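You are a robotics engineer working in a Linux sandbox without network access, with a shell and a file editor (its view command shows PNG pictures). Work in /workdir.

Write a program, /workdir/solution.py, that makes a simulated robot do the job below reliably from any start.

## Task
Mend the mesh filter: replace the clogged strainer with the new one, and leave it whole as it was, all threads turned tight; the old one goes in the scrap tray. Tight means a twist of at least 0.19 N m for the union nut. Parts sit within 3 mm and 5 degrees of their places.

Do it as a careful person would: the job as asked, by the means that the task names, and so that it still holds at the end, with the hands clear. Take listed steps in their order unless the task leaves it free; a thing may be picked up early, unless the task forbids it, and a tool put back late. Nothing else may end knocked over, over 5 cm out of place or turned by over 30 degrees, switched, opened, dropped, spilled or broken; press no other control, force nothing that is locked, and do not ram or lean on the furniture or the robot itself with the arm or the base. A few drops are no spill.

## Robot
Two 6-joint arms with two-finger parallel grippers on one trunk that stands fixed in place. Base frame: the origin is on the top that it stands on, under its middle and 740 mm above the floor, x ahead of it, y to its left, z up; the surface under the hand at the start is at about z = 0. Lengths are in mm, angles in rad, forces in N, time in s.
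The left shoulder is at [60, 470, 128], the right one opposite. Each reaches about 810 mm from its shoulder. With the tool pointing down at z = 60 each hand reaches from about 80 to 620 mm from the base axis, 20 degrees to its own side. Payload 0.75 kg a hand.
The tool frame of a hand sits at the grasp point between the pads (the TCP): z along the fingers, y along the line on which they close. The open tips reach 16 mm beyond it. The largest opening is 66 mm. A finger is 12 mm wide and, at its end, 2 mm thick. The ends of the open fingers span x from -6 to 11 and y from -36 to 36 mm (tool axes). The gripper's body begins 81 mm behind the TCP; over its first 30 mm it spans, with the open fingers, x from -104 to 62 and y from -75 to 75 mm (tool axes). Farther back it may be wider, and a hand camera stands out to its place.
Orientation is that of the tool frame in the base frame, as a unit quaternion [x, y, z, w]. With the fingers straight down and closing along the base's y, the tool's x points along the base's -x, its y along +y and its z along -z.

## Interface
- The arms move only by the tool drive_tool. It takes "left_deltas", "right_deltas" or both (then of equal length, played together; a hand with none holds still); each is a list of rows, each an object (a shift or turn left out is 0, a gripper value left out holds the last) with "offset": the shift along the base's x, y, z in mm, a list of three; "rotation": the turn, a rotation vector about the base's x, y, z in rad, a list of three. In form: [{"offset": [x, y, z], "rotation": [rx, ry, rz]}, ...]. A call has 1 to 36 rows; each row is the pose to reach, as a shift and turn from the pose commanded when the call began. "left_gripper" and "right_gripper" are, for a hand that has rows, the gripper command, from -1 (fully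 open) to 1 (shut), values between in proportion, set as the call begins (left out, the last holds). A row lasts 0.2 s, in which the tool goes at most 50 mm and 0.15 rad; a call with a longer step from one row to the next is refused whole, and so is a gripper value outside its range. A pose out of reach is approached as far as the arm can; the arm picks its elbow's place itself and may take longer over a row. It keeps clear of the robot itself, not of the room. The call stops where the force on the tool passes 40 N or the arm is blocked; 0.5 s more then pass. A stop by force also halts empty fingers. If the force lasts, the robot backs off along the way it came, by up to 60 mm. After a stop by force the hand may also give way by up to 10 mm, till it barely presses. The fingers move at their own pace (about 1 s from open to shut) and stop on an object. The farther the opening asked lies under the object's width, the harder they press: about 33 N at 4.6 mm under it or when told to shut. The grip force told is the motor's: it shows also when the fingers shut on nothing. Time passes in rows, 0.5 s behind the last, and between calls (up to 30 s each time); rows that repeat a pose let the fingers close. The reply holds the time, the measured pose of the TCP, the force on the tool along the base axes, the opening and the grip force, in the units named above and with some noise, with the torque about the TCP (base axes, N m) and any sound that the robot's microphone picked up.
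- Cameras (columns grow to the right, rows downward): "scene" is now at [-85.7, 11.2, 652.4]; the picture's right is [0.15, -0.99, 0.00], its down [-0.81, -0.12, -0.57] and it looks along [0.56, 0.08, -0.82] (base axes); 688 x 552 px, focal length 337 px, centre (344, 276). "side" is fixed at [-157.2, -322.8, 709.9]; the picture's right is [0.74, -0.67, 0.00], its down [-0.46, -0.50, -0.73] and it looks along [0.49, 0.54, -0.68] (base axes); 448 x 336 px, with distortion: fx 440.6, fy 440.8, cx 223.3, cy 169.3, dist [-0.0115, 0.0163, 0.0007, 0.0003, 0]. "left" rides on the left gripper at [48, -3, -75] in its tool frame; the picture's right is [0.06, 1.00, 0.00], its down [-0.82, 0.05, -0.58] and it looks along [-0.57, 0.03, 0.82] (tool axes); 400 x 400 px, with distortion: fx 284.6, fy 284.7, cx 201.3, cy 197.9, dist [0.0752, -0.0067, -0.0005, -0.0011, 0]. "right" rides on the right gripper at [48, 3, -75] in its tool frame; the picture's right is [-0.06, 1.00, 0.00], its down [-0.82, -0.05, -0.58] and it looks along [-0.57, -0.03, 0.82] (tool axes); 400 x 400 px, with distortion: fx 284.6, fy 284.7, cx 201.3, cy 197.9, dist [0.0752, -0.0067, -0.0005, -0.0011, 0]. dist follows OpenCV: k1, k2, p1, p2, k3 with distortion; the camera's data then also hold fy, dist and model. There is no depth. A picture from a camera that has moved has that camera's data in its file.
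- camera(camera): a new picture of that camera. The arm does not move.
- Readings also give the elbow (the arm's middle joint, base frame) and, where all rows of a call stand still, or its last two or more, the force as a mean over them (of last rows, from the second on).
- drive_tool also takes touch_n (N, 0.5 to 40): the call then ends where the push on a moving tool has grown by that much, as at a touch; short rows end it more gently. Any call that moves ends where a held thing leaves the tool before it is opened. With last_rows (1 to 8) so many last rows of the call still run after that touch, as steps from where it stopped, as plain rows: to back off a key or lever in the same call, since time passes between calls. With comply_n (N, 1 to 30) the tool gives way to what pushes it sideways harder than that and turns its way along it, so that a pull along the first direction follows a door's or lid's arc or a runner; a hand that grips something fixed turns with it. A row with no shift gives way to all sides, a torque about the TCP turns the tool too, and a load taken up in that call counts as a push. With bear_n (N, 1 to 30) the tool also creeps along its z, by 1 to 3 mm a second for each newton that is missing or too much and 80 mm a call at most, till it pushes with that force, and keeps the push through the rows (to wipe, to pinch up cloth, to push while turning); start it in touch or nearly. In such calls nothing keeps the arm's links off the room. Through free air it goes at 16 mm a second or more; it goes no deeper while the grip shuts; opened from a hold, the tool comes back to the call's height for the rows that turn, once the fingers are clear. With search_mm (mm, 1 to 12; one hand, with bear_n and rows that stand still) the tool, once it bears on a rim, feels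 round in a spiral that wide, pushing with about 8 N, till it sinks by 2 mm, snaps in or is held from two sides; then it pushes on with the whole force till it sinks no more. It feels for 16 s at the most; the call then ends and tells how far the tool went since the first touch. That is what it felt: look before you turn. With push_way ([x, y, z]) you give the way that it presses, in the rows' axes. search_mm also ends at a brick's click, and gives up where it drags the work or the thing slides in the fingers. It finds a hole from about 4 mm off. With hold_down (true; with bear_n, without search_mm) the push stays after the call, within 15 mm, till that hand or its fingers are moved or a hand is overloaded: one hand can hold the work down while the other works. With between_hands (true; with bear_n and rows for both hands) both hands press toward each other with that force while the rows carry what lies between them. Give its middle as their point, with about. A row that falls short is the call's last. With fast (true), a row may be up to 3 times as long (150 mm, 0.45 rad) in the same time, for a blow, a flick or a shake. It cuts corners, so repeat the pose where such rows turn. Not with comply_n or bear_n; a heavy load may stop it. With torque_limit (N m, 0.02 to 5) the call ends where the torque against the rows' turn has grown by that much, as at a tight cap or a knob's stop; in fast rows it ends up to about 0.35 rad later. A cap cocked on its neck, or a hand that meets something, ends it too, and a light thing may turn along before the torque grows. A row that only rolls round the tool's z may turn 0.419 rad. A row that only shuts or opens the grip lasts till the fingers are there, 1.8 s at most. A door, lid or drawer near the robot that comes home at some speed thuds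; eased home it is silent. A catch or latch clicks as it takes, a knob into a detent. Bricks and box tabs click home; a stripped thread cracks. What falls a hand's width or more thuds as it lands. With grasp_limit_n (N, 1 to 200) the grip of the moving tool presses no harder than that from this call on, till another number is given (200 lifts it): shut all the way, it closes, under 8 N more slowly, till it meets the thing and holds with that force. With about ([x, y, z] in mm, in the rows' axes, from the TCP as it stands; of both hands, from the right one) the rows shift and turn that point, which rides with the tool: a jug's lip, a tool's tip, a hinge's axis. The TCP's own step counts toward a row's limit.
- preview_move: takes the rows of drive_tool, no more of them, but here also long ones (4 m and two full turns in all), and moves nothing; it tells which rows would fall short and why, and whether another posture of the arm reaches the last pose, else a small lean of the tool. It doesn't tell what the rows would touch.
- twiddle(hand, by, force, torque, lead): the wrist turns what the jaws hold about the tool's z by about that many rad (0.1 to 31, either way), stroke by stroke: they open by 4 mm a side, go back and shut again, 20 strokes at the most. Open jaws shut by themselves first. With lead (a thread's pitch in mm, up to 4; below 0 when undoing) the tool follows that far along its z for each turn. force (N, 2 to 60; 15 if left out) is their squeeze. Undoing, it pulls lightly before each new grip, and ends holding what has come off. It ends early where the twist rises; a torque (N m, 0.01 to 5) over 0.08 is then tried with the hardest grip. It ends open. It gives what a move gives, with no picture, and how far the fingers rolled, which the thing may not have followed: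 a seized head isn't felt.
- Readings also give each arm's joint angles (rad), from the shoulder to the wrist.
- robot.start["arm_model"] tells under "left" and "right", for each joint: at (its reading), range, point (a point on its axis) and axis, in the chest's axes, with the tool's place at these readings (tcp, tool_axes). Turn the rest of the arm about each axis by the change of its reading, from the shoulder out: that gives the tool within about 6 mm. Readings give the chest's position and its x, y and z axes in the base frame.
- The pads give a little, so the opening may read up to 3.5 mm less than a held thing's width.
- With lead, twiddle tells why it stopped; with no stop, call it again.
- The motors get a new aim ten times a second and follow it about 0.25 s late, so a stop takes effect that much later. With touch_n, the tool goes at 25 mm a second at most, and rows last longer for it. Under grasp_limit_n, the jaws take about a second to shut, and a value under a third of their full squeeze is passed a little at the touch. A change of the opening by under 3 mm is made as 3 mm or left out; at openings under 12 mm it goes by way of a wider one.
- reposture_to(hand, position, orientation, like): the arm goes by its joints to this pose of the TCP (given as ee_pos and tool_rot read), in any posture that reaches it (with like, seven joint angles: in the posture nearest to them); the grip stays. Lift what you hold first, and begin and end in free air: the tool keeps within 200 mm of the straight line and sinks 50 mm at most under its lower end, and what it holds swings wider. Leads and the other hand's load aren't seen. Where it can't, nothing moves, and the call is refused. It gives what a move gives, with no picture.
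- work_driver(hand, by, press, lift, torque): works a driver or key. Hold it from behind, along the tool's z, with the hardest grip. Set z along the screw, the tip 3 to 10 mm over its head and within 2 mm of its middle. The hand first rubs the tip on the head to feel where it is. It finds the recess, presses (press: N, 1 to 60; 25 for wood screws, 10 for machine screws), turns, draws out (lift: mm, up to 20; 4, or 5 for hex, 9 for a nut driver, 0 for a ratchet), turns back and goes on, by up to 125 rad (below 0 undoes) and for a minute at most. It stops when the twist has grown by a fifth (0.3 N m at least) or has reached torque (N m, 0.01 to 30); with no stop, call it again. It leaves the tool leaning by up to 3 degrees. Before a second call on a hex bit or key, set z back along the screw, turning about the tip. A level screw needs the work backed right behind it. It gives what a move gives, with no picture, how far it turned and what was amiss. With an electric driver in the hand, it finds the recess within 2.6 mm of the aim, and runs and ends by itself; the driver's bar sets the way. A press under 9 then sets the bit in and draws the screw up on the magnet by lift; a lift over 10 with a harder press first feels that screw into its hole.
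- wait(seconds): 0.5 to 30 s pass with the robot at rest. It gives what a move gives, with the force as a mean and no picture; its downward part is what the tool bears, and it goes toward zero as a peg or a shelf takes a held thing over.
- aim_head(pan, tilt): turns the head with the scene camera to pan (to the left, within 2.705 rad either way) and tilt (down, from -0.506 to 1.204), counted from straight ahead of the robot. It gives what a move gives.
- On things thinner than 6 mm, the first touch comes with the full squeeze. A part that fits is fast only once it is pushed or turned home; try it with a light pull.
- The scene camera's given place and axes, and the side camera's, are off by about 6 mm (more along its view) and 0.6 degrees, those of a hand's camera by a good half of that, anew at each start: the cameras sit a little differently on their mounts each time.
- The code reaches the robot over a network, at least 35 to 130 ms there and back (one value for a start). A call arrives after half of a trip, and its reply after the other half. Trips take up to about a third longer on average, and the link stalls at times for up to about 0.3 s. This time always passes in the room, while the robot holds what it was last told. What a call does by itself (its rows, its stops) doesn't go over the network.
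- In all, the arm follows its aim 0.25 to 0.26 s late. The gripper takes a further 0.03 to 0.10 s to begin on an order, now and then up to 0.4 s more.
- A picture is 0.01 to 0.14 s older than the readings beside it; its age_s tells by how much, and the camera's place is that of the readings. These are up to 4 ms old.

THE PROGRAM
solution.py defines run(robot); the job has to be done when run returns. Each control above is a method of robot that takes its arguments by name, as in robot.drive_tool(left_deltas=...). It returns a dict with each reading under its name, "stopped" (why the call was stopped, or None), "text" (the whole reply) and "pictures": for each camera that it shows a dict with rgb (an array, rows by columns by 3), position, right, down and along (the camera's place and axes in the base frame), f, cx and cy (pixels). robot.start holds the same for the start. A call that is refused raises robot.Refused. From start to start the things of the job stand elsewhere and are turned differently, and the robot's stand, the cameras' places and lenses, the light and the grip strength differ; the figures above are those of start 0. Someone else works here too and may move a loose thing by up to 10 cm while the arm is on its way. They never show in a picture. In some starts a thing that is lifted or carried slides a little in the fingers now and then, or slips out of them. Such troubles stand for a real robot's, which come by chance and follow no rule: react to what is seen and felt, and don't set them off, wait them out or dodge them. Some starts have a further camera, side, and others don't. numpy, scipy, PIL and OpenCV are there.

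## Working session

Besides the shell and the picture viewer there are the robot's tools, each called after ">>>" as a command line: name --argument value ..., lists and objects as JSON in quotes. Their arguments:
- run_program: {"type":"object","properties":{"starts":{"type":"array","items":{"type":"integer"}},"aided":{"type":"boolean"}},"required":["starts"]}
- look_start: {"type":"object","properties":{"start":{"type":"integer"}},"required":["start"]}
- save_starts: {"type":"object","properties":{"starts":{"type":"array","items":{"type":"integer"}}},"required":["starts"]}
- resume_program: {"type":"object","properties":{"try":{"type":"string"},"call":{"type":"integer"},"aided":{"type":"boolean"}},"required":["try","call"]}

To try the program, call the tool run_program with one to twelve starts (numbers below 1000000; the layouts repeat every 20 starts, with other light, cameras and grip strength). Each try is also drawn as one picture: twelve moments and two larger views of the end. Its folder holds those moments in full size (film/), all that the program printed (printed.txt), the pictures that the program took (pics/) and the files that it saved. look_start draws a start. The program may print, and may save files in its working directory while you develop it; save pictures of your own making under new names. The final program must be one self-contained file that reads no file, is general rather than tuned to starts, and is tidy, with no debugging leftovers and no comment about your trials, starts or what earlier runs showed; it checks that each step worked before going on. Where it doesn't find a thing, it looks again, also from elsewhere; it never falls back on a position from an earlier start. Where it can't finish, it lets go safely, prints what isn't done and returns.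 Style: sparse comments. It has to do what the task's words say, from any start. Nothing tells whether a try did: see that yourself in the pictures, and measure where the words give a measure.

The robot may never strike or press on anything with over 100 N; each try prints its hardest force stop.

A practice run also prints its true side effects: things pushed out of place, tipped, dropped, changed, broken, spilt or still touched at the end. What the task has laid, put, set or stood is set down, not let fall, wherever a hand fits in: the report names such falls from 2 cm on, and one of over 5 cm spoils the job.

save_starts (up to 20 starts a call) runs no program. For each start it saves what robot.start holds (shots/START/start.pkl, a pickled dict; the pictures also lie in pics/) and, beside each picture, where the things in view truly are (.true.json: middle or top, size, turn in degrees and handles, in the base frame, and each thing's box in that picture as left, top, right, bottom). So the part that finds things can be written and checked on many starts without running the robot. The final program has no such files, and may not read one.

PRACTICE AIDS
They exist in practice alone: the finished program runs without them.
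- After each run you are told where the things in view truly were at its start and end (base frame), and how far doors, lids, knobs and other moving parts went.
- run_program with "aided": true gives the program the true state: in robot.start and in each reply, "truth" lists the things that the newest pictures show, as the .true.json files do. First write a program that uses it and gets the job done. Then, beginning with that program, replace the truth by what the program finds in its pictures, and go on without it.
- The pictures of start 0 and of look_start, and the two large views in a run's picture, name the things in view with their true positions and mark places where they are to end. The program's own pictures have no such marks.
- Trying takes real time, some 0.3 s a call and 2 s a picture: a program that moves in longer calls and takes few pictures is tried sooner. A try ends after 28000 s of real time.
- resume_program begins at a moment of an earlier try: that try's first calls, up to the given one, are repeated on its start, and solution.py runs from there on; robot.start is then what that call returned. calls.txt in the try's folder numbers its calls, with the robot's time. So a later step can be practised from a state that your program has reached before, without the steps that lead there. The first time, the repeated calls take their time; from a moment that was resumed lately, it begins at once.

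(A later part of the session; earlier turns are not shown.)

View /workdir/v/ends.png

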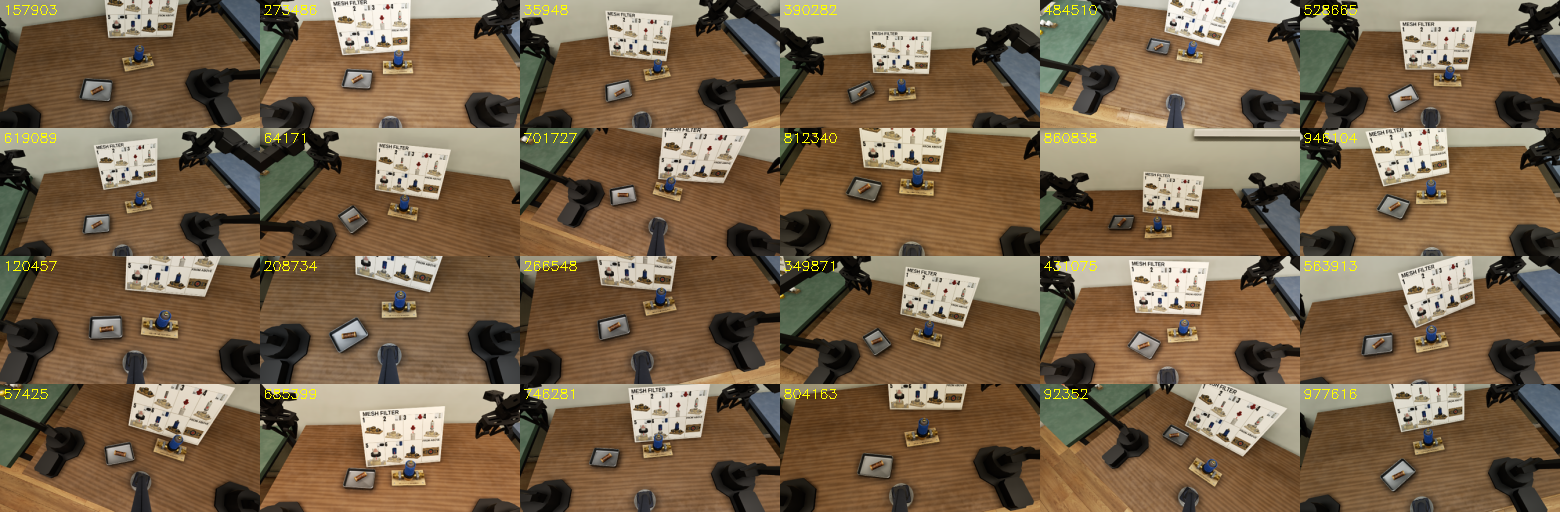

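View /workdir/runs/043_start120457/film.png

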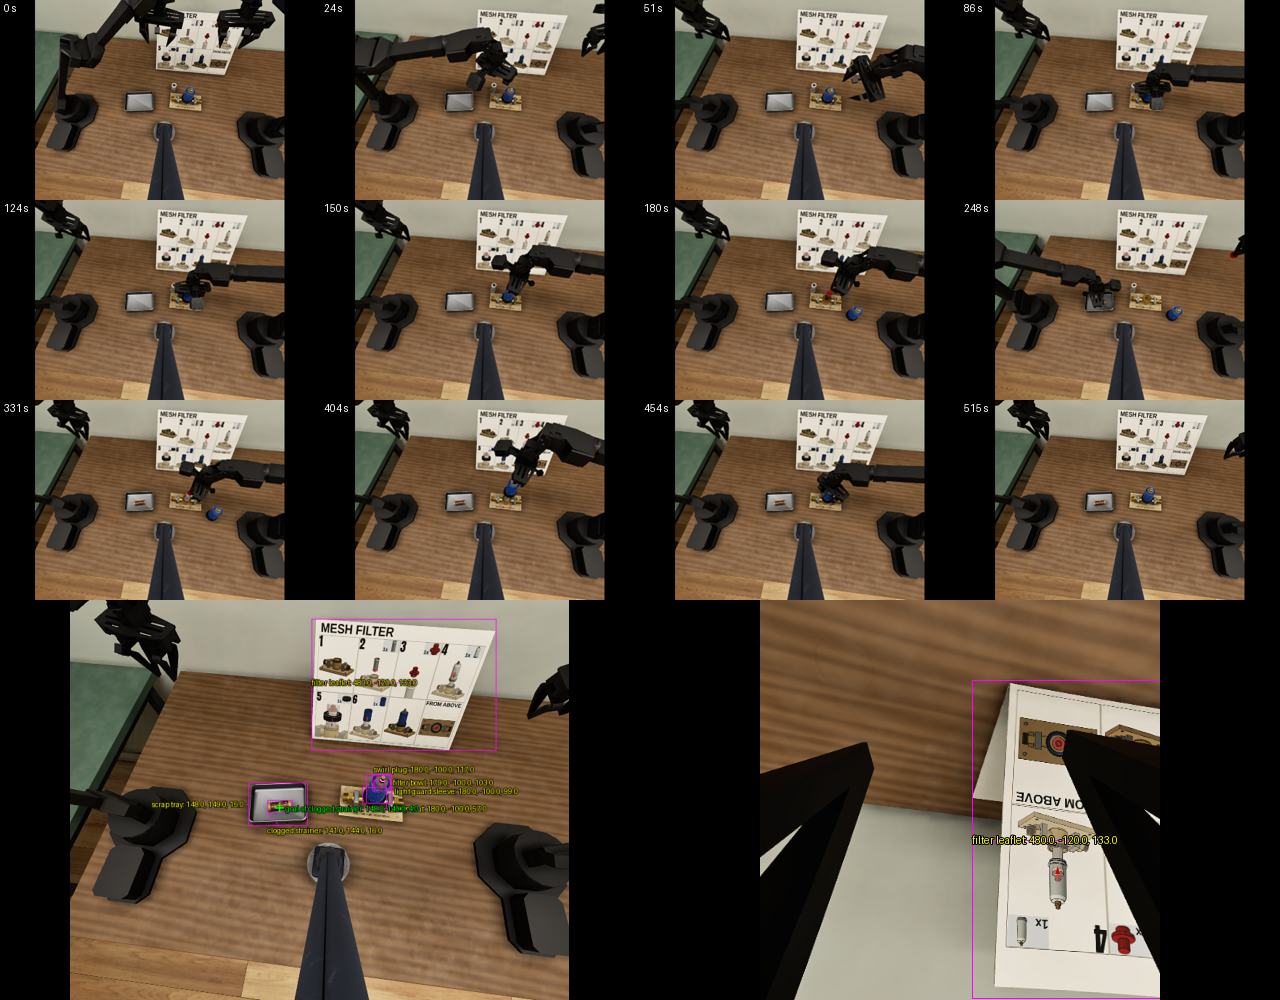

